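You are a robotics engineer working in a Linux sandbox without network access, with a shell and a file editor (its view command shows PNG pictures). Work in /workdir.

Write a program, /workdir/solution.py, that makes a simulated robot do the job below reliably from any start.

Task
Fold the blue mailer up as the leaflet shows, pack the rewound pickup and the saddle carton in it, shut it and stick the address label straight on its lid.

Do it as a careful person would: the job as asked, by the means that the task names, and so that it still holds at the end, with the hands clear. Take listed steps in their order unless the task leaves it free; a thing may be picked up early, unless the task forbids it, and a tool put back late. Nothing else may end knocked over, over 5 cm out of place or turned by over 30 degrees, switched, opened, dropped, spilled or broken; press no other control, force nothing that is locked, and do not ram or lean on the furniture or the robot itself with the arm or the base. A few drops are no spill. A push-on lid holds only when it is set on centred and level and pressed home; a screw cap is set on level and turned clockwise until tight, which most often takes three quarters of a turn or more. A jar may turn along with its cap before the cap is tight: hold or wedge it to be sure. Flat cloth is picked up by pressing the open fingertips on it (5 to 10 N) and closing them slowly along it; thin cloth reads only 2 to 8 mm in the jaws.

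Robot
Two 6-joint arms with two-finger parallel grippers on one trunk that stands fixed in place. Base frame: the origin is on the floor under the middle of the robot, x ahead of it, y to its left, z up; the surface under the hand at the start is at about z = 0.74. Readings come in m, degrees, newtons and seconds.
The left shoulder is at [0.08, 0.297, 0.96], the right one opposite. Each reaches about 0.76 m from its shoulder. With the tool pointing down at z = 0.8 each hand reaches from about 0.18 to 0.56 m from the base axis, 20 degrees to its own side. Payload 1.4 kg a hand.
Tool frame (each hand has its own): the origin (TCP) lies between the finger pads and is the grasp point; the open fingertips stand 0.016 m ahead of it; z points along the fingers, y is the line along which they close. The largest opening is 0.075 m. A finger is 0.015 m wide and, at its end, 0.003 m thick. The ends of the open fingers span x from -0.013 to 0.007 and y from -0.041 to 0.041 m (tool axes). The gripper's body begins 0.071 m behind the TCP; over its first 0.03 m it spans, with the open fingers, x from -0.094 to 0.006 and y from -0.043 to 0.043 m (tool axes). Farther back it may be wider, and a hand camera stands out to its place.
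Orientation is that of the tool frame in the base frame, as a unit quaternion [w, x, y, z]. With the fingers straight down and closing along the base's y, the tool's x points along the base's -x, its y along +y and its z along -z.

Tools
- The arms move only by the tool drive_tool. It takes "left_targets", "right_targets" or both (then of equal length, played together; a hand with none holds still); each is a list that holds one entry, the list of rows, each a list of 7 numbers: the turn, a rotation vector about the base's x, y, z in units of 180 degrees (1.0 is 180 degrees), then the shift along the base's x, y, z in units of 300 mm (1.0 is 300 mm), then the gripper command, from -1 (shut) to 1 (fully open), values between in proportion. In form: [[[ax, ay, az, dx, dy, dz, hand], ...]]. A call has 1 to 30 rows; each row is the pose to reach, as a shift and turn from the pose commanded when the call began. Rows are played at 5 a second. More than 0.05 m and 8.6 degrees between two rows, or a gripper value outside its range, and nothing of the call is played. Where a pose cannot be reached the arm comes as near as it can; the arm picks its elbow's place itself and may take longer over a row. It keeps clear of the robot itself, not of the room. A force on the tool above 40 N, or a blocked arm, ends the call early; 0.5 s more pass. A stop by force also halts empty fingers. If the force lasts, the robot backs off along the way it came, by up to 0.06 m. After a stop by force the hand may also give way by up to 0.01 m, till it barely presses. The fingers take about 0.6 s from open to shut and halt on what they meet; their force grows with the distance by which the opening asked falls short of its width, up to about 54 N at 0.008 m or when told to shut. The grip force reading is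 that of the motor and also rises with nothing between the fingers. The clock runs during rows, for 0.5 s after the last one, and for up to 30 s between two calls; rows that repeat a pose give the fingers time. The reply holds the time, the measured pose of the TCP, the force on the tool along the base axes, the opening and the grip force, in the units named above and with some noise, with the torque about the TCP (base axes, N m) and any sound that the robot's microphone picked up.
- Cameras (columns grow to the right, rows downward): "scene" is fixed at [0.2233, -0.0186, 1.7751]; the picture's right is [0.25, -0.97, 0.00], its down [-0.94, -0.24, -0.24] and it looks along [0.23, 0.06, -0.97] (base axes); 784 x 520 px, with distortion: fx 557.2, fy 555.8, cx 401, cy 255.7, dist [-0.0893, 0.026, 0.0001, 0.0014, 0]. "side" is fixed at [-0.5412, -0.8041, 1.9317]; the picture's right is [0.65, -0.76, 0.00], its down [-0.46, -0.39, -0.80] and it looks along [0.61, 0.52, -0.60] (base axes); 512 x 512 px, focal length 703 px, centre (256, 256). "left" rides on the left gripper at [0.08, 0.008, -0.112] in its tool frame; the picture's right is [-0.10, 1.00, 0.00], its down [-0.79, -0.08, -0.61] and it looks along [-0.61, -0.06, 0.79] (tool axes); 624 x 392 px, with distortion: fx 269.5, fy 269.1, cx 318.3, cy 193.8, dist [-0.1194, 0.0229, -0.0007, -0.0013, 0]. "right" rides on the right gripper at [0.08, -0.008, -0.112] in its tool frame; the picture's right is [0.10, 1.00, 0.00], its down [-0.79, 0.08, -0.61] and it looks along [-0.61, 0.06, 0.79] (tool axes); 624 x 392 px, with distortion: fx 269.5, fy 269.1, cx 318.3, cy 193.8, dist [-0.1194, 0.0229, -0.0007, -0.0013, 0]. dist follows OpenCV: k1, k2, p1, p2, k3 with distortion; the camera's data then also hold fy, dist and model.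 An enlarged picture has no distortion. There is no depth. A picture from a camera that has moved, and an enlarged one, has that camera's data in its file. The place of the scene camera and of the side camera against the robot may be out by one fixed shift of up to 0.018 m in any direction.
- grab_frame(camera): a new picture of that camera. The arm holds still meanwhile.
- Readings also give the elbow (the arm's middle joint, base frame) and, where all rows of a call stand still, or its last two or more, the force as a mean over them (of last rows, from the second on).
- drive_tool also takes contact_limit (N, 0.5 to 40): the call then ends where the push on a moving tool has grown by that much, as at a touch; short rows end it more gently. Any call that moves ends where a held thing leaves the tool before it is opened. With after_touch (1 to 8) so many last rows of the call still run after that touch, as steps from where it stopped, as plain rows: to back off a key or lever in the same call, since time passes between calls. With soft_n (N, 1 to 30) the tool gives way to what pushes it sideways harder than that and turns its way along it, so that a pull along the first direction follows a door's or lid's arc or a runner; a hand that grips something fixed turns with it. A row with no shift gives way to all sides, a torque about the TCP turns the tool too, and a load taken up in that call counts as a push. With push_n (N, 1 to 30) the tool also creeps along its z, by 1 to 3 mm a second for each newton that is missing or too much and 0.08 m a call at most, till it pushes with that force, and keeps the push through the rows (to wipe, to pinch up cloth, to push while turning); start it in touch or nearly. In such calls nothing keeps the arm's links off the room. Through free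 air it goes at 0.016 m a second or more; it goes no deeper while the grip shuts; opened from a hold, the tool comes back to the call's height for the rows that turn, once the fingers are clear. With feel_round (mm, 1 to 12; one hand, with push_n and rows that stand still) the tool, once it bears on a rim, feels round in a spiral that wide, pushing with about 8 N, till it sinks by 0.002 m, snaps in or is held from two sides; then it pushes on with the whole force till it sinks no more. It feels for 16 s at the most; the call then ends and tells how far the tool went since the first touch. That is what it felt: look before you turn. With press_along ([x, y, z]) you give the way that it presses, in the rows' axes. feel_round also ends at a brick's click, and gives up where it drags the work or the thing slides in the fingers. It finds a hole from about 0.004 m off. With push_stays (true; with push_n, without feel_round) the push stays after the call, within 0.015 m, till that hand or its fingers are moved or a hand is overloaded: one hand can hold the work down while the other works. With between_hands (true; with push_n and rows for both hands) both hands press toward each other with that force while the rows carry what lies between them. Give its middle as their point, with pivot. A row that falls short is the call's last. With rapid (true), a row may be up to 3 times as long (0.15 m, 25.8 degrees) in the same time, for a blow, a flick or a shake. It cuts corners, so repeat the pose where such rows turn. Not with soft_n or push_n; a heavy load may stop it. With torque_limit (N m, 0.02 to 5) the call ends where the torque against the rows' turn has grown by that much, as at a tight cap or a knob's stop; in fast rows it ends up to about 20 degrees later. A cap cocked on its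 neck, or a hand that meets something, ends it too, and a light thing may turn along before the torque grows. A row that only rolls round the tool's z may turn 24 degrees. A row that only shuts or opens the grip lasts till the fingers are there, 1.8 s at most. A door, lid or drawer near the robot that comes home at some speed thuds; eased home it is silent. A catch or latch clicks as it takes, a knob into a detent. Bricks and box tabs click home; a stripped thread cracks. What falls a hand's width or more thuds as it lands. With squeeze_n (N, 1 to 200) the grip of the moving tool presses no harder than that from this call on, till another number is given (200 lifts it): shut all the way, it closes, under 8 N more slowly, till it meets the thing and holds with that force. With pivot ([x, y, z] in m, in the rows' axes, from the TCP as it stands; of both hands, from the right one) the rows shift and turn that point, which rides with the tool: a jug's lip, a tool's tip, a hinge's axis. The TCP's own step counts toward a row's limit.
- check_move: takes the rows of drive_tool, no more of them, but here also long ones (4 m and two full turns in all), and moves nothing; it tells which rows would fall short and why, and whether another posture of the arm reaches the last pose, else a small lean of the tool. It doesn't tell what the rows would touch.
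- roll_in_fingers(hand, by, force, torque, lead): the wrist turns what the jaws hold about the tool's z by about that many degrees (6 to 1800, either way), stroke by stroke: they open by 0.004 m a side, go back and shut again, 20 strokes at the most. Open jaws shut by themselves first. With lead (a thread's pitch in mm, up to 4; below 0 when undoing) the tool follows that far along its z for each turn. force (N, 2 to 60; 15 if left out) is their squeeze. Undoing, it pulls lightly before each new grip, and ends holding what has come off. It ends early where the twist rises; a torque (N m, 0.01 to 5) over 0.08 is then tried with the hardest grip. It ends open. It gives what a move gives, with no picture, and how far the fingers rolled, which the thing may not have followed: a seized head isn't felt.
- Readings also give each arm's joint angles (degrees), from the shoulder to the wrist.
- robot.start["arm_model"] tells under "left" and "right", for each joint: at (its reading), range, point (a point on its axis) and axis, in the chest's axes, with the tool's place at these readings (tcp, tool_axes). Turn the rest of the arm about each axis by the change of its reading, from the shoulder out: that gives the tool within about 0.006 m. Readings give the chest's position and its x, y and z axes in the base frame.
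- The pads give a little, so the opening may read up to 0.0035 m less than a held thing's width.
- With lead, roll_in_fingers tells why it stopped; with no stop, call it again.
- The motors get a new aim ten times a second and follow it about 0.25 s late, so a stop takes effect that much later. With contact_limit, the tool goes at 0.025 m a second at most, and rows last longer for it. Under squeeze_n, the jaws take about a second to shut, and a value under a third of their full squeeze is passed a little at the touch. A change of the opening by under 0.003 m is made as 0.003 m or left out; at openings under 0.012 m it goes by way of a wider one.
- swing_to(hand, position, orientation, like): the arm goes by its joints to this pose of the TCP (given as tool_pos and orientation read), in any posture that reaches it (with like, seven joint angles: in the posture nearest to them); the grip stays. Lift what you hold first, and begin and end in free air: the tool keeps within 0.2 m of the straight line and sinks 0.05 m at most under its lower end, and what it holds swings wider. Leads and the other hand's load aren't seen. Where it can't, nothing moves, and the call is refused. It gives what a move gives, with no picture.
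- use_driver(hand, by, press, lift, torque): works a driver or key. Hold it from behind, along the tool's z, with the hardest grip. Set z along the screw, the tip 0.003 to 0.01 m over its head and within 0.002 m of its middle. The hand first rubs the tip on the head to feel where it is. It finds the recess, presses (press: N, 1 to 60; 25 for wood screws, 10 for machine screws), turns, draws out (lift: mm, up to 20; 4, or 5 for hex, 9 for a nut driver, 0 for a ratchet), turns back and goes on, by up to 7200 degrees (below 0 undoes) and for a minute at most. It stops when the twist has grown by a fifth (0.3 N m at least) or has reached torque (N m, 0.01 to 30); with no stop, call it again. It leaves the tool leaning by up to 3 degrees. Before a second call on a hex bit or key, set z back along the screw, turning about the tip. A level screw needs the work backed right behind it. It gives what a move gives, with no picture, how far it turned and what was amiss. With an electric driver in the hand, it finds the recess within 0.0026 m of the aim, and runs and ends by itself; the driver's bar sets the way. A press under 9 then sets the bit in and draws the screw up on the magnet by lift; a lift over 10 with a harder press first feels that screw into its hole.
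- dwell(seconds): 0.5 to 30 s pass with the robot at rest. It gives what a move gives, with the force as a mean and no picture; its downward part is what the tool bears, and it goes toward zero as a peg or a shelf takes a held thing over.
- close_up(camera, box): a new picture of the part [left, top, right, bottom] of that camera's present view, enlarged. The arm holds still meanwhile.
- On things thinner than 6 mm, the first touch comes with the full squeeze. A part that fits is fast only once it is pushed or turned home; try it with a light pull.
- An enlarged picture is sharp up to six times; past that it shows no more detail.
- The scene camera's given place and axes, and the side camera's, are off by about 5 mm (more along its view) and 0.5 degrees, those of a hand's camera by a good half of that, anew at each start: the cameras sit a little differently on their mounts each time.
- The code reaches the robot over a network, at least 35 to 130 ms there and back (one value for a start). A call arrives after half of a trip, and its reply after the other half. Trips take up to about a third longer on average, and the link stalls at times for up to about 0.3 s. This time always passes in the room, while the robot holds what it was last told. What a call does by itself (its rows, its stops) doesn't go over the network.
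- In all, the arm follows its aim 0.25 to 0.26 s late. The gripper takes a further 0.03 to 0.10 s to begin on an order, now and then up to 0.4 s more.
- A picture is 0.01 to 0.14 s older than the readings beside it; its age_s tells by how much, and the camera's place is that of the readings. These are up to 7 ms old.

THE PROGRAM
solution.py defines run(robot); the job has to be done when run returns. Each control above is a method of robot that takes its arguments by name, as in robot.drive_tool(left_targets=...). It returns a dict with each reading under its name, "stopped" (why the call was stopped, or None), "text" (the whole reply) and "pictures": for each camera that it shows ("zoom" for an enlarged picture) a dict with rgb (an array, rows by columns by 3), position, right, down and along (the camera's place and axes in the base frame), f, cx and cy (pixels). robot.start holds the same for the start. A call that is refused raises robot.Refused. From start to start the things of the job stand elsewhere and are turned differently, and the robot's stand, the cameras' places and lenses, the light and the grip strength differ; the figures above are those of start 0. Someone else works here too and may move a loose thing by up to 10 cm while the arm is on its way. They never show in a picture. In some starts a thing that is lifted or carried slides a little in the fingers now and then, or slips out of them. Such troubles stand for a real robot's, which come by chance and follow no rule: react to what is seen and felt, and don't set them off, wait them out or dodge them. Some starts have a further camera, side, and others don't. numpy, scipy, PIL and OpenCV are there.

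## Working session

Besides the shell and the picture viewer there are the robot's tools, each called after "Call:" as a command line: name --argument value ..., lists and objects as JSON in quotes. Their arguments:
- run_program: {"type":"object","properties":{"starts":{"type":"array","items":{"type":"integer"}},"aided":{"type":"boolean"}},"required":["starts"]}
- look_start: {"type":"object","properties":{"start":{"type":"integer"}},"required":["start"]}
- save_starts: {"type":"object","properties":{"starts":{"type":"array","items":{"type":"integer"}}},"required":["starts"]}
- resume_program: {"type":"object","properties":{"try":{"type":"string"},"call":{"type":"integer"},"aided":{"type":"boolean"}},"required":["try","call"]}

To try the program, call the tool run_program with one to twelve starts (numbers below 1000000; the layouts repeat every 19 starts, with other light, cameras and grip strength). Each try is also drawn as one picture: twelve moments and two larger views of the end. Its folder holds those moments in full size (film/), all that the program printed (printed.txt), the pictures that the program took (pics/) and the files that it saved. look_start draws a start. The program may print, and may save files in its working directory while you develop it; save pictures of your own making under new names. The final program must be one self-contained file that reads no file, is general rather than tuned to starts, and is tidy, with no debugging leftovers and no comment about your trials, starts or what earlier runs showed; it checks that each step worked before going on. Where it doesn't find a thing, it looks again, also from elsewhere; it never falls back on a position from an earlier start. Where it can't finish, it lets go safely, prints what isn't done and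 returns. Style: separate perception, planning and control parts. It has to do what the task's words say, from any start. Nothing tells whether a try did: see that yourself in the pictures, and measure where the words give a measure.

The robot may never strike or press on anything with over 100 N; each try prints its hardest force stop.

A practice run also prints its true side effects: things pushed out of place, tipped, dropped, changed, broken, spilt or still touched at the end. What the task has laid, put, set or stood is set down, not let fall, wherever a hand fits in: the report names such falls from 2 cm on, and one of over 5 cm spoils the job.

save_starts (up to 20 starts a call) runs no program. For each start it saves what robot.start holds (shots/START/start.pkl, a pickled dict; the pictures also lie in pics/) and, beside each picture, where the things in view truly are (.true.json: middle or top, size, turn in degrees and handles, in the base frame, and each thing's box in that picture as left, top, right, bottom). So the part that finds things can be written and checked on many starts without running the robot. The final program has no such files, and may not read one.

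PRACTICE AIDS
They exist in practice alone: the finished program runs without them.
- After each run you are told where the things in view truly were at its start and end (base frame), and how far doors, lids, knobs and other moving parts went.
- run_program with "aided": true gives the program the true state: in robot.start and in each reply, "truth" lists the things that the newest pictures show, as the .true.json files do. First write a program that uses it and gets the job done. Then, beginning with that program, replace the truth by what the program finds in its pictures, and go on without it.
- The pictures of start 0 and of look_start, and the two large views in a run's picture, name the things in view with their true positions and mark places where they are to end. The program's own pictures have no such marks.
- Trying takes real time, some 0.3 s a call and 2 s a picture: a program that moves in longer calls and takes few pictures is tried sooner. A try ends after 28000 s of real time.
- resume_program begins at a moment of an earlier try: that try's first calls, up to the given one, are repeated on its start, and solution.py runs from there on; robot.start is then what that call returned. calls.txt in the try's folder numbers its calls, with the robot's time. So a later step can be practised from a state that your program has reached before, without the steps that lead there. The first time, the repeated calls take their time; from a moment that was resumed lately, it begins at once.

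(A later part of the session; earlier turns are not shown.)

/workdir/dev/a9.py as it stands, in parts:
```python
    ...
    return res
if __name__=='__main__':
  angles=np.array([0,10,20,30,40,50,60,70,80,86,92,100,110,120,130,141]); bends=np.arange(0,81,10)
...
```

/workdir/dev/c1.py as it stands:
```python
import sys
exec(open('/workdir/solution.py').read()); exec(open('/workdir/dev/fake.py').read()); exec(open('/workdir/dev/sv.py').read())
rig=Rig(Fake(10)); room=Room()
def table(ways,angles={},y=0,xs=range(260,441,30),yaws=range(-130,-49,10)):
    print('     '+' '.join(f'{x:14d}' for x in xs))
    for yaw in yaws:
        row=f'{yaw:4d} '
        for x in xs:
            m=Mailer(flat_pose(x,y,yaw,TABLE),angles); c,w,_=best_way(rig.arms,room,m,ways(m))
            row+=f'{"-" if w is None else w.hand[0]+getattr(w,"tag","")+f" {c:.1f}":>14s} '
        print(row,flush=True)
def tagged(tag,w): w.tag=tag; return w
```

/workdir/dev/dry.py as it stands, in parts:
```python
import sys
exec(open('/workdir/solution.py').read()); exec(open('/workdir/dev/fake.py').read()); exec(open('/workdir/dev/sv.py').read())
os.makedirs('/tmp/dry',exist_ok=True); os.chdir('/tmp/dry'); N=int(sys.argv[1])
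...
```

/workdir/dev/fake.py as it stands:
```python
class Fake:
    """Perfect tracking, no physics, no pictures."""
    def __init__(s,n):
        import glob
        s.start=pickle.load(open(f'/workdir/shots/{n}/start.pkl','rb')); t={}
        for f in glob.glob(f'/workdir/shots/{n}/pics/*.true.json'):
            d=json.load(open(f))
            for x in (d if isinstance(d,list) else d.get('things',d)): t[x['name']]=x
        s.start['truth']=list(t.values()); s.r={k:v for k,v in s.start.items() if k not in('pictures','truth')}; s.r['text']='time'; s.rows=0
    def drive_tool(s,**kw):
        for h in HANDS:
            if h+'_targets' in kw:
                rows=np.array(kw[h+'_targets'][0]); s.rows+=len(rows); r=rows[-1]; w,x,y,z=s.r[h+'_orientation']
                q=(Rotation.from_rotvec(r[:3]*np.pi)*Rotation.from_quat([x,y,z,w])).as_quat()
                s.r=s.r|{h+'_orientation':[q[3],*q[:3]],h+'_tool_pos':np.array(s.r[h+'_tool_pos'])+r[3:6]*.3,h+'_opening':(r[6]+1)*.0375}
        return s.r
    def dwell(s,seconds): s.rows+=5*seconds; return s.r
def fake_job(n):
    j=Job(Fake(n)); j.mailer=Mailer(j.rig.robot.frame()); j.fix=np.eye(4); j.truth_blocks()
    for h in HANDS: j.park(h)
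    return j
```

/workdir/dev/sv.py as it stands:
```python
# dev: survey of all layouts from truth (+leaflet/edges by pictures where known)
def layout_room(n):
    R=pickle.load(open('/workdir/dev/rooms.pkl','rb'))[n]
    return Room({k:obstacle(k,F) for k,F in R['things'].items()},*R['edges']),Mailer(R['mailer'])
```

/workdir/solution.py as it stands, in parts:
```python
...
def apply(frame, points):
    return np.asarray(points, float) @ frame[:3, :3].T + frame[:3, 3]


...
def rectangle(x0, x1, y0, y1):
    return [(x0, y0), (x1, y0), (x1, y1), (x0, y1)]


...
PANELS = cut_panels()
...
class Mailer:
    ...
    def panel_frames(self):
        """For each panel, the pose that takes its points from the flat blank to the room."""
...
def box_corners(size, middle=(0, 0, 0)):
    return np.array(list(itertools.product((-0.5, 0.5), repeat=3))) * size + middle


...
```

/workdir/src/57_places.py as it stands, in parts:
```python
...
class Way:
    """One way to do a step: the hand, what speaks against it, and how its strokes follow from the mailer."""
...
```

```bash
cd /workdir && cat src/40_perception.py; sed -n 1,162p dev/cal.py | grep -n "def calibrate" -A60 | cut -c1-260
```

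```text
# ======================================================================================
# Perception: pictures, the flat blank, calibration
# ======================================================================================

WORK_AREA = np.array([400, -50, TABLE])


class View:
    """A picture with the camera that took it."""

    def __init__(self, picture):
        self.rgb = np.asarray(picture["rgb"])
        left, _, right = np.linalg.svd(np.c_[picture["right"], picture["down"], picture["along"]])
        self.given = pose(1000 * np.asarray(picture["position"]), left @ right)
        self.frame = self.given
        self.focal = np.array([picture["f"], picture.get("fy", picture["f"])], float)
        self.centre = np.array([picture["cx"], picture["cy"]], float) - 0.5
        self.dist = np.array(picture.get("dist", np.zeros(5)), float)
        self.size = np.array(self.rgb.shape[1::-1])
        self.hand = self.motor = None
        self.smooth = cv2.GaussianBlur(self.rgb.astype(np.float32), (0, 0), 0.8) + 6
        self.blue = (self.smooth[..., 2] - self.smooth[..., 0]) / (self.smooth[..., 2] + self.smooth[..., 0])

    def colours(self):
        """Which pixels show each of the colours that matter, judged against the table's own colour."""
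        rows, columns = np.nonzero(self.blue[::8, ::8] < -0.15)
        nearest = np.argsort(np.linalg.norm(self.on_level(8 * np.c_[columns, rows], TABLE) - WORK_AREA, axis=1))[:400]
        table = np.median(self.smooth[8 * rows[nearest], 8 * columns[nearest]], 0) if len(rows) > 9 else (140, 105, 68)
        red, green, blue = np.moveaxis(np.log(self.smooth / table), -1, 0)
        green, blue = green - red, blue - red
        colours = {"table": (np.abs(green) < 0.07) & (np.abs(blue) < 0.2) & (red > -0.65),
                   "blue": green > 0.5,
                   "white": (red > 0.05) & (blue > 0.4) & (green < 0.5),
                   "dark": (green < 0.5) & ((red < -0.75) | ((red < -0.3) & (blue > 0.35))),
                   "yellow": (green > 0.03) & (blue < -0.33)}
        colours |= {"print": colours["dark"] | colours["yellow"], "paper": (blue > 0.4) & ~colours["dark"]}
        return {name: mask.astype(np.float32) for name, mask in colours.items()}

    def project(self, points, frame=None):
        """Pixels of points in the room; those far outside the lens's field come out off the picture."""
        frame = self.frame if frame is None else frame
        local = (np.asarray(points, float) - frame[:3, 3]) @ frame[:3, :3]
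        depth = np.maximum(local[..., 2], 1.0)
        x, y = local[..., 0] / depth, local[..., 1] / depth
        r2 = np.minimum(x * x + y * y, 3.2)
        k1, k2, p1, p2, k3 = self.dist
        radial = 1 + k1 * r2 + k2 * r2 ** 2 + k3 * r2 ** 3
        near = r2 < 3.2
        bent = np.stack([x * radial + near * (2 * p1 * x * y + p2 * (r2 + 2 * x * x)),
                         y * radial + near * (p1 * (r2 + 2 * y * y) + 2 * p2 * x * y)], -1)
        return bent * self.focal + self.centre

    def rays(self, pixels):
        if not len(pixels):
            return np.zeros((0, 3))
        matrix = np.array([[self.focal[0], 0, self.centre[0]], [0, self.focal[1], self.centre[1]], [0, 0, 1]])
        stop = (cv2.TERM_CRITERIA_COUNT, 20, 0)
        flat = cv2.undistortPointsIter(np.asarray(pixels, float).reshape(-1, 1, 2), matrix, self.dist, None, None, stop)
        return unit(np.c_[flat[:, 0], np.ones(len(flat))] @ self.frame[:3, :3].T)

    def on_level(self, pixels, height):
        rays = self.rays(pixels)
        return self.frame[:3, 3] + rays * ((height - self.frame[2, 3]) / rays[:, 2:])

    def shows(self, points, margin=0):
        pixels = self.project(points)
        return ((pixels >= margin) & (pixels < self.size - margin)).all(-1)

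    def top_view(self, image, plane, reach, step):
        """The image laid onto a plane: rows along its Y, columns along its X, from -reach to reach."""
        line = np.arange(-reach, reach + 0.1 * step, step)
        grid = np.stack([*np.meshgrid(line, line), np.zeros((len(line),) * 2)], -1)
        return sample(image, self.project(apply(plane, grid)))


def sample(image, pixels):
    pixels = np.clip(pixels, -9, 9999).astype(np.float32)
    return cv2.remap(image, pixels[..., 0], pixels[..., 1], cv2.INTER_LINEAR,
                     borderMode=cv2.BORDER_CONSTANT, borderValue=(np.nan,) * 4)


def outline_marks(step):
    """Points along the panels' edges: (panel, point in the flat blank, outward direction, is it a cut edge)."""
    marks = []
    flat = Mailer(np.eye(4))
    for name, panel in PANELS.items():
        for a, b in zip(panel.outline, np.roll(panel.outline, -1, 0)):
            length = np.linalg.norm(b - a)
            if length < 6:
                continue
            along = (b - a) / length
            outward = np.array([along[1], -along[0], 0])
            count = max(1, int((length - 4) / step))
            for s in 2 + (np.arange(count) + 0.5) * (length - 4) / count:
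                point = np.array([*(a + along * s), CARD / 2])
                marks.append((name, point, outward, flat.distances(point[None] + 4 * outward)[0] > 2))
    return marks


BLANK_EDGE = np.array([(point, outward) for _, point, outward, cut in outline_marks(5) if cut])


def box_corners(size, middle=(0, 0, 0)):
    return np.array(list(itertools.product((-0.5, 0.5), repeat=3))) * size + middle


FIGURES = {
    "blank": [("blue", np.c_[panel.outline, np.full(len(panel.outline), CARD)]) for panel in PANELS.values()],
    "pickup": [("dark", box_corners(SIZES["pickup"], (0, 0, 8)))],
    "carton": [("print", box_corners(SIZES["carton"], (0, 0, 8.5))), ("yellow", box_corners((60, 14, 0), (0, 0, 17)))],
    "feeder": [("dark", box_corners(SIZES["feeder"], (0, 0, 37.5))), ("white", box_corners(SIZES["label"], LABEL_ON_FEEDER))],
    "leaflet": [("paper", box_corners((430, 50, 0), (0, 25, 0)) @ turn(X, LEAFLET_SLOPE).T)],
}


def search_figure(view, name, near, reach, yaws, step=3.0):
    """The pose on the table at which a thing's colours best match a picture, and the share that matches."""
    figure, eye, near = FIGURES[name], view.frame[:3, 3], np.asarray(near)[:2]

    def shadow(points, yaw):
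        rays = apply(flat_pose(*near, yaw, TABLE), points) - eye
        return (eye + rays * (TABLE - eye[2]) / rays[:, 2:])[:, :2] - near

    shadows = [[shadow(points, yaw) for _, points in figure] for yaw in yaws]
    half = int(max(np.abs(part).max() for parts in shadows for part in parts) / step + 14 / step) + 1
    reach = step * int(reach / step)
    names = sorted({colour for colour, _ in figure})
    seen = {colour: np.nan_to_num(view.top_view(view.colours[colour], pose((*near, TABLE)), reach + half * step, step))
            for colour in names + ["table"]}
    evidence = [seen[colour] - seen["table"] for colour in names] + [seen["table"] - np.max([seen[c] for c in names], 0)]
    best = (-np.inf, None)
    for yaw, parts in zip(yaws, shadows):
        paint = np.zeros((2 * half + 1,) * 2, np.uint8)
        for (colour, _), part in zip(figure, parts):
            corners = np.round((part / step + half) * 16).astype(np.int32)
            cv2.fillConvexPoly(paint, cv2.convexHull(corners), names.index(colour) + 1, shift=4)
        paint[(cv2.dilate(paint, np.ones((2 * int(9 / step) + 1,) * 2)) > 0) & (paint == 0)] = len(evidence)
        scores = sum(cv2.matchTemplate(image, (paint == i + 1).astype(np.float32), cv2.TM_CCORR) for i, image in enumerate(evidence))
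        _, score, _, (column, row) = cv2.minMaxLoc(scores / np.count_nonzero(paint))
        if score > best[0]:
            best = (score, flat_pose(near[0] + column * step - reach, near[1] + row * step - reach, yaw, TABLE))
    return best[1], best[0]


def find_figure(view, name, near, reach, yaws):
    """Search for a thing, then settle its pose finely; None if nothing in the picture is like it."""
    frame, score = search_figure(view, name, near, reach, yaws)
    for reach, yaws, step in ((21, np.arange(-8, 9, 2), 1.5), (4, np.arange(-2, 2.1, 0.5), 0.7)):
        frame, score = search_figure(view, name, frame[:2, 3], reach, yaw_of(frame) + yaws, step)
    return frame if score > 0.4 else None


def table_edges(view):
    """How near to the robot (x) and how far to the left (y) the table is seen to reach."""
    line = np.arange(-600, 601, 2.5)
    top = np.nan_to_num(view.top_view(view.colours["table"] + view.colours["blue"], pose(WORK_AREA), 600, 2.5))
    along_y, along_x = top[:, np.abs(line) < 140].mean(1), top[np.abs(line) < 260].mean(0)
    return WORK_AREA[0] + line[np.argmax(along_x > 0.6)], WORK_AREA[1] + line[::-1][np.argmax(along_y[::-1] > 0.6)]


def edge_normals(view, points, outward, along, frame=None):
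    """Pixels of edge points and the directions across the edge in the picture."""
    pixels = view.project(points, frame)
    tangent = unit(view.project(points + along, frame) - pixels + 1e-9)
    normals = np.stack([tangent[:, 1], -tangent[:, 0]], -1)
    flip = ((view.project(points + outward, frame) - pixels) * normals).sum(-1) < 0
    return pixels, np.where(flip[:, None], -normals, normals)


def blank_edges(view, blank, frame, reach):
    """Where the flat blank's edges show in a picture: their points on the blank, pixels and normals."""
    local, outward = BLANK_EDGE[:, 0].copy(), BLANK_EDGE[:, 1] @ blank[:3, :3].T
    facing = ((frame[:3, 3] - apply(blank, local)) * outward).sum(-1) > 0
    local[:, 2] = np.where(facing, 0, CARD)
    pixels, normals = edge_normals(view, apply(blank, local), outward, np.cross(outward, Z), frame)
    steps = np.arange(-reach - 3, reach + 3.1, 0.5)
    blue = sample(view.blue, pixels[:, None] + normals[:, None] * steps[:, None])
    fall = np.where((blue[:, :-12] > 0.12) & (blue[:, 12:] < -0.12), blue[:, 4:-8] - blue[:, 8:-4], 0)
    window = np.clip(fall.argmax(1)[:, None] + np.arange(-3, 4), 0, fall.shape[1] - 1)
    weights = np.take_along_axis(fall, window, 1) ** 2 + 1e-9
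    found = pixels + normals * ((steps[6:-6][window] * weights).sum(1) / weights.sum(1))[:, None]
    seen = fall.max(1) > 0.1
    return local[seen], found[seen], normals[seen]


def edge_errors(view, edges, blank, frame):
    local, found, normals = edges
    return ((view.project(apply(blank, local), frame) - found) * normals).sum(-1)


def fit_camera(view, blank, frame):
    """Move a camera until the blank's outline matches its picture; gives the pose and the edges."""
    scale = np.array([20, 20, 20, 4, 4, 4.0])
    about_blank = pose(blank[:3, 3])
    x = np.zeros(6)

    def moved(x):
        return about_blank @ small_motion(x) @ inverse(about_blank) @ frame

    for reach in (24, 14, 8, 4, 3):
        edges = blank_edges(view, blank, moved(x), reach)
        x = least_squares(lambda x: np.r_[edge_errors(view, edges, blank, moved(x)), x / scale], x,
                          loss="soft_l1", f_scale=max(0.5, reach / 10), x_scale=scale).x
    good = np.abs(edge_errors(view, edges, blank, moved(x))) < 1.5
    return moved(x), tuple(part[good] for part in edges)


def read_blank(view, near, reach, yaws):
    """Find the flat blank in a picture: its pose as that camera has it, and its edges; or None."""
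    rough, score = search_figure(view, "blank", near, reach, yaws)
    if score < 0.15:
        return None
    frame, edges = fit_camera(view, rough, view.frame)
    if len(edges[0]) < 45:
        return None
    seen = view.frame @ inverse(frame) @ rough
    return flat_pose(seen[0, 3], seen[1, 3], yaw_of(seen), TABLE), edges


def open_fingertips(view):
    """The apexes of the open fingers in their hand's picture: (point in the hand's frame, pixel) of those seen."""
    found = []
    for side in (-1, 1):
        apex = np.array([5.6, side * 39.7, 0])
        top, inside = view.project([apex, (3, side * 43, -25)], view.mount)
        offsets = np.stack(np.meshgrid(np.arange(-20, 20, 0.25), np.arange(-20, 45, 0.25)), -1)
        patch = sample(view.smooth, top + offsets)
        column, row = np.clip(4 * (inside - top + 20), 6, (153, 253)).astype(int)
        finger = np.median(patch[row - 6:row + 6, column - 6:column + 6], (0, 1))
        behind = np.median(patch[:25], (0, 1)) - finger
        if np.linalg.norm(behind) < 40 or patch[:25].std((0, 1)).max() > 12:
            continue
        labels = cv2.connectedComponents(((patch - finger) @ behind < 0.5 * behind @ behind).astype(np.uint8))[1]
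        rows, columns = np.nonzero(labels == labels[row, column])
        if labels[row, column] and rows.min() > 25:
            found.append((apex, top + np.array([columns[rows < rows.min() + 6].mean(), rows.min()]) / 4 - 20))
    return found


class Calibration:
    """What the readings and the cameras' data are off by, found from pictures of the flat blank."""

    def __init__(self, arms):
        self.arms = arms
        self.mounts = {camera: np.zeros(6) for camera in (*HANDS, "scene")}
        self.sightings = []
        self.fingertips = {hand: [] for hand in HANDS}

    def camera_frame(self, view, zero_error=None, mount=None):
        if view.hand is None:
            mount = self.mounts["scene"] if mount is None else mount
            return view.given @ small_motion(mount)
        arm = self.arms[view.hand]
        zero_error = arm.zero_error if zero_error is None else zero_error
        mount = self.mounts[view.hand] if mount is None else mount
        return arm.forward(view.motor + zero_error + view.sag) @ view.mount @ small_motion(mount)

    def solve(self, blank):
        """Fit the joints' zero errors, the cameras' mounts and the blank's pose; gives that pose."""
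        spread = np.r_[[1.5] * 12, ([2.5] * 3 + [0.3] * 3) * 2, [11] * 3, [0.5] * 3, 30, 30, 5]

        def unpack(x):
            zero = {"left": np.radians(x[:6]), "right": np.radians(x[6:12]), None: None}
            mounts = {"left": x[12:18], "right": x[18:24], None: x[24:30]}
            return zero, mounts, blank @ flat_pose(*x[30:], 0)

        def errors(x):
            zero, mounts, frame = unpack(x)
            parts = [x / spread]
            for view, edges in self.sightings:
                camera = self.camera_frame(view, zero[view.hand], mounts[view.hand])
                parts.append(edge_errors(view, edges, frame, camera) * 3 / np.sqrt(len(edges[0])))
            for hand in HANDS:
                for view, point, pixel in self.fingertips[hand]:
                    camera = view.mount @ small_motion(mounts[hand])
                    parts.append(view.project(point, camera) - pixel)
            return np.concatenate(parts)

        zero, mounts, frame = unpack(least_squares(errors, np.zeros(33), x_scale=spread, loss="soft_l1", max_nfev=20).x)
        for hand in HANDS:
            self.arms[hand].zero_error, self.mounts[hand] = zero[hand], mounts[hand]
        self.mounts["scene"] = mounts[None]
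        return frame


13:    def calibrate(s):
14-        rig=s.rig; cal=rig.calibration
15-        for h in HANDS: s.park(h,75)
16-        v=rig.look('scene'); blank,edges=read_blank(v,(330,0),240,np.arange(-150,-29,3))
17-        v=rig.look('scene',apply(blank,(0,60,0)),260); blank,edges=read_blank(v,blank[:2,3],9,[yaw_of(blank)]); cal.sightings.append((v,edges))
18-        s.mailer=Mailer(blank); s.scene0=rig.look('scene')
19-        for h in HANDS:
20-            arm=rig.arms[h]
21-            for pitch,side,roll,x,z in CALIBRATION_POSES:
22-                for k in np.arange(1,0,-0.1):
23-                    p=apply(blank,(x,30,z+40*(1-k))); p[0]=max(p[0],300+40*(1-k))
24-                    T=natural_pose(arm,p,k*pitch,k*side*SIDE[h],k*roll*SIDE[h]); q,slack=arm.solve(T); c=arm.balls(q[None],75)
25-                    if slack>4 and s.room.slack(c,s.mailer)[0]>8 and (c[0,:,2]-BALL_RADII).min()>TABLE+60: break
26-                else: print('skip'); continue
27-                s.go(h,T,75); v=rig.look(h)
28-                cal.fingertips[h]+=[(v,*f) for f in open_fingertips(v)]
29-                got=read_blank(v,blank[:2,3],45,yaw_of(blank)+np.arange(-8,9,2))
30-                if got is None: print('none'); continue
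31-                cal.sightings.append((v,got[1]))
32-            s.park(h)
33-        t=time.time(); blank=cal.solve(blank); s.mailer=Mailer(blank); s.fix=blank@inverse(rig.robot.frame())
34-        print('cal',[round(float(np.std(edge_errors(v,e,blank,cal.camera_frame(v)))),1) for v,e in cal.sightings])
35-        for h in HANDS:
36-            print(h,np.degrees(rig.arms[h].zero_error),cal.mounts[h]); cal.fingertips[h]=[]
37-        print(cal.mounts['scene'],blank[:2,3],yaw_of(blank),'truth',(inverse(blank)@rig.robot.frame())[:2,3],yaw_of(inverse(blank)@rig.robot.frame()))
38-    def truth_blocks(s):
39-        T=s.rig.robot.truth
40-        for n in ('rewound pickup','saddle carton'):
41-            t=T[n]; s.room.blocks[n]=Block(s.fix@flat_pose(*np.array(t['centre'][:2])*1000,t['yaw'],748),np.array(t['size'])*1000)
42-        t=T['address label']; s.room.blocks['feeder']=Block(s.fix@flat_pose(*np.array(t['centre'][:2])*1000,t['yaw'],777.5)@pose((0,30.7,0)),(120,142,75))
43-    def sync(s,cam='scene',name=None,move=True):
44-        v=s.rig.look('scene',s.mailer.point(0,20,40),230) if cam=='scene' else s.rig.look(cam)
45-        if name: save(v,name)
46-        spy=s.rig.robot; F=s.fix@spy.frame(); d=inverse(s.mailer.frame)@F
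47-        if move and (np.linalg.norm(d[:2,3])>1.6 or abs(yaw_of(d))>1.1): s.mailer=s.mailer.moved(F); print('  moved',d[:2,3],round(yaw_of(d),1))
48-        s.mailer=s.mailer.folded({k:a for k,a in spy.angles().items() if k in spy.fresh})
49-    def show(s,tag,hand,stop=None):
50-        rig=s.rig; spy=rig.robot; I=inverse(s.mailer.frame); T=I@rig.tip(hand); m=I@s.fix@spy.frame()
51-        e=I[:3,:3]@(rig.tip(hand)-stop.pose)[:3,3] if stop else ''
52-        print(f'[{spy.n}] {tag:8s}{hand[0]}{np.round(T[:3,3]).astype(int)} e{e} F{I[:3,:3]@rig.force(hand)} M{np.round(m[:2,3]).astype(int)}y{yaw_of(m):.0f}t{spy.truth["blue mailer"]["tilt"]}'.replace('  ',' ').replace('[ ','['),
53-              ' '.join(f'{SHORT[k]}={a:.0f}' for k,a in spy.angles().items() if k in spy.fresh and abs(a-s.mailer.angles[k])>1.5))
54-    def attitude(s,stops):
55-        I=inverse(s.mailer.frame); f=lambda v: f'{np.degrees(np.arctan2(v[1],v[0])):.0f}'
56-        o=[f'{np.degrees(np.arccos(-T[2,2])):.0f}@{f(-T[:3,2])}c{f(T[:3,0])}' for T in (I@x.pose for x in stops)]
57-        return ' '.join(x if i==0 or x!=o[i-1] else '.' for i,x in enumerate(o))
58-    def unpin(s,hand):
59-        if hand in s.pinned:
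60-            p=s.pinned.pop(hand); s.rig.follow(hand,[Stop(p.pose,s.mailer,p.opening,speed=40),Stop(pose(15*Z)@p.pose,s.mailer,p.opening)])
61-    def prepare(s,hand,stops,pin):
62-        rig=s.rig; arm=rig.arms[hand]; o=OTHER[hand]; t=time.time(); s.unpin(hand)
63-        c=plan_stroke(arm,s.room,stops)
64-        if not np.isfinite(c): why(arm,s.room,stops); raise Trouble('no stroke')
65-        swept=arm.balls(arm.solve(np.array([x.pose for x in stops]))[0],np.array([x.opening for x in stops]))
66-        pc=plan_pin(rig.arms[o],s.room,pin,[x.mailer for x in stops[2::2]],swept[::2]); assert np.isfinite(pc),'no pin'
67-        print(f'plan {time.time()-t:.1f}s cost {c:.1f}',s.attitude(stops),f'| pin {pc:.1f}',apply(inverse(s.mailer.frame),pin.pose[:3,3]),s.attitude([pin]))
68-        old=s.pinned.get(o)
69-        if old is None or np.abs(old.pose-pin.pose).max()>0.01:
70-            s.unpin(o)
71-            if gaps(rig.balls(hand),rig.arms[o].balls(rig.arms[o].solve(pin.pose)[0][None],pin.opening))[0]<25: s.park(hand)
72-            s.go(o,pose(15*Z)@pin.pose,pin.opening); rig.follow(o,[Stop(pin.pose,s.mailer,pin.opening,-Z,speed=30),pin]); s.pinned[o]=pin; s.show('pin',o,pin)
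73-        s.go(hand,stops[0].pose,stops[0].opening)
```

```bash
cd /workdir && tail -n +1 dev/e17.py dev/e18.py dev/e19.py dev/e20.py dev/e21.py | cut -c1-220; cat > dev/c2.py <<'E'
exec(open('/workdir/dev/c1.py').read())
def ways(m): return [tagged(f'{sl},{sg}',Way('right',0,raise_stroke,'front','right',46,(109,88),45,sl,sg)) for sl in (-20,0,15,31) for sg in (1,-1)]
for a in ({},{'back':52}):
  for y in (0,):
    print(a,y); table(ways,a,y)
E
timeout 500 python3 dev/c2.py
```

```text
==> dev/e17.py <==
def run(robot):
    watchdog(900)
    j=resume(robot,'025_start10/ck_raised.pkl'); rig=j.rig; spy=rig.robot
    j.sync(); h='left'; s=SIDE[h]
    pin=pin_stops(j.mailer,[(-s*x,y,abs(x+10)/30+abs(y+5)/30) for x in (-10,10,30) for y in (-25,-5)],24)
    st,peak=j.best(h,[(x,(x-55)/10,wall_stroke(j.mailer,'back',h,105,x)) for x in (55,60,65)])
    j.prepare(h,st,pin); j.sync(h); j.play(h,st[1:4],'in'); j.zoom(h,'a',60); j.play(h,st[4:peak],'wall'); j.sync(h,'b',move=False); j.rig.wait(10); j.play(h,st[peak:],'out',3); j.sync('scene','c')
    checkpoint(j,j.rig,'half')
    pin=pin_stops(j.mailer,[(-s*x,y,abs(x-110)/20+abs(y)/30) for x in (100,115,130) for y in (0,)],24,70)
    st,peak=j.best(h,[(x,(x-20)/20,wall_stroke(j.mailer,'back',h,141,x)) for x in (20,35,50,60)])
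    j.prepare(h,st,pin); j.sync(h); j.play(h,st[1:4],'in',3); j.zoom(h,'d',60); j.play(h,st[4:peak],'wall'); j.sync(h,'e',move=False); j.rig.wait(15); j.play(h,st[peak:],'out',3); j.sync('scene','f')
    checkpoint(j,j.rig,'back')

==> dev/e18.py <==
def run(robot):
    watchdog(900)
    j=resume(robot,'017_start10/ck_cal.pkl'); rig=j.rig; spy=rig.robot
    j.sync(); j.drag(flat_pose(315,-115,-80,TABLE)); j.sync()
    j.raise_('back','a'); checkpoint(j,j.rig,'b1')
    j.drag(flat_pose(390,-90,-75,TABLE)); j.sync()
    j.over('back','b'); checkpoint(j,j.rig,'b2')
    j.raise_('front','c'); checkpoint(j,j.rig,'f1')
    j.over('front','d'); checkpoint(j,j.rig,'f2')

==> dev/e19.py <==
def run(robot):
    watchdog(600)
    j=Job(robot); rig=j.rig
    for h in HANDS: j.park(h,75)
    v=rig.look('scene'); pickle.dump((rig.reply['pictures']['scene'],rig.robot.truth),open('scene.pkl','wb'))
    j.calibrate(); j.truth_blocks(); checkpoint(j,j.rig,'cal')

==> dev/e20.py <==
def run(robot):
    watchdog(1500)
    j=resume(robot,'027_start6/ck_cal.pkl'); rig=j.rig; spy=rig.robot
    j.raise_wall('back'); checkpoint(j,j.rig,'b1')
    j.raise_wall('front'); checkpoint(j,j.rig,'f1')
    j.overfold('front'); checkpoint(j,j.rig,'f2')
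    j.overfold('back'); checkpoint(j,j.rig,'b2')

==> dev/e21.py <==
def run(robot):
    watchdog(600)
    j=resume(robot,'028_start6/ck_b1.pkl'); rig=j.rig; spy=rig.robot
    ft=rig.follow_together
    def spyft(st,*a,**k):
        if len(st)<2: return ft(st,*a,**k)
        print({h:j.attitude(x) for h,x in st.items()})
        for i in range(len(st['left'])):
            ft({h:x[i:i+1] for h,x in st.items()})
            for h in HANDS: j.show(str(i),h,st[h][i])
    rig.follow_together=spyft
    j.drag(flat_pose(400,-140,-110,TABLE))
{} 0
                260            290            320            350            380            410            440
-130              -              -              -              -              -              -              - 
-120              -              -              -              -              -              -              - 
-110              -              -              -              -              -              -              - 
-100              -              -              -              -              -              -      r15,1 0.9 
 -90              -              -              -              -              -      r15,1 0.9      r31,1 0.6 
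 -80              -              -              -              -      r15,1 0.8      r31,1 0.6      r31,1 0.6 
 -70              -              -              -      r15,1 0.8      r31,1 0.6      r31,1 0.6      r31,1 0.6 
 -60              -              -      r31,1 0.7      r31,1 0.6      r31,1 0.6      r31,1 0.6      r31,1 0.6 
 -50      r15,1 0.8      r31,1 0.6      r31,1 0.6      r31,1 0.6      r31,1 0.6              -              - 
{'back': 52} 0
                260            290            320            350            380            410            440
-130              -              -              -              -              -              -              - 
-120              -              -              -              -              -              -              - 
-110              -              -              -              -              -              -              - 
-100              -              -              -              -              -              -      r15,1 0.9 
 -90              -              -              -              -              -      r15,1 0.9      r31,1 0.6 
 -80              -              -              -              -      r15,1 0.8      r31,1 0.6      r31,1 0.6 
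 -70              -              -              -      r15,1 0.8      r31,1 0.6      r31,1 0.6      r31,1 0.6 
 -60              -              -      r31,1 0.7      r31,1 0.6      r31,1 0.6      r31,1 0.6      r31,1 0.6 
 -50      r15,1 0.8      r31,1 0.6      r31,1 0.6      r31,1 0.6      r31,1 0.6              -              - 
```

```bash
cd /workdir && cat > dev/d1.py <<'E'
exec(open('/workdir/solution.py').read()); exec(open('/workdir/dev/fake.py').read()); exec(open('/workdir/dev/sv.py').read())
S=0.32
def px(p): return np.round(np.c_[(500-p[:,1])*S,(780-p[:,0])*S]).astype(np.int32)
def draw(room,mailers,tag):
    im=np.full((int(680*S),int(1080*S),3),255,np.uint8)
    cv2.fillPoly(im,[px(np.array([(room.near_edge,room.left_edge),(room.near_edge,-600),(800,-600),(800,room.left_edge)]))],(190,215,235))
    for m,c in mailers:
        for n,P in PANELS.items(): cv2.polylines(im,[px(apply(m.panel_frames()[n],np.c_[P.outline,np.zeros(len(P.outline))]))],True,c)
    for n,B in room.blocks.items():
        p=apply(B.frame,box_corners(B.size))
        if n=='leaflet': p=apply(B.frame,[(-220,-151,60),(220,-151,60),(220,151,60),(-220,151,60)])
        cv2.fillConvexPoly(im,cv2.convexHull(px(p)),{'pickup':(0,0,0),'carton':(0,170,220),'feeder':(90,90,90)}.get(n,(220,220,220)))
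    for y in (297,-297): cv2.circle(im,tuple(px(np.array([(110,y)]))[0]),4,(0,0,255),-1)
    cv2.putText(im,tag,(3,14),0,.5,(0,0,0)); cv2.rectangle(im,(0,0),im.shape[1::-1],(0,0,0)); return im
def sheet(ims,name,cols=4):
    ims=ims+[ims[0]*0]*(-len(ims)%cols); cv2.imwrite(name,np.vstack([np.hstack(ims[i:i+cols]) for i in range(0,len(ims),cols)]))
if __name__=='__main__':
    sheet([draw(layout_room(n)[0],[(layout_room(n)[1],(200,80,0))],str(n)) for n in range(19)],'/tmp/lay.png')
E
python3 dev/d1.py
```

```text
(no output)
```

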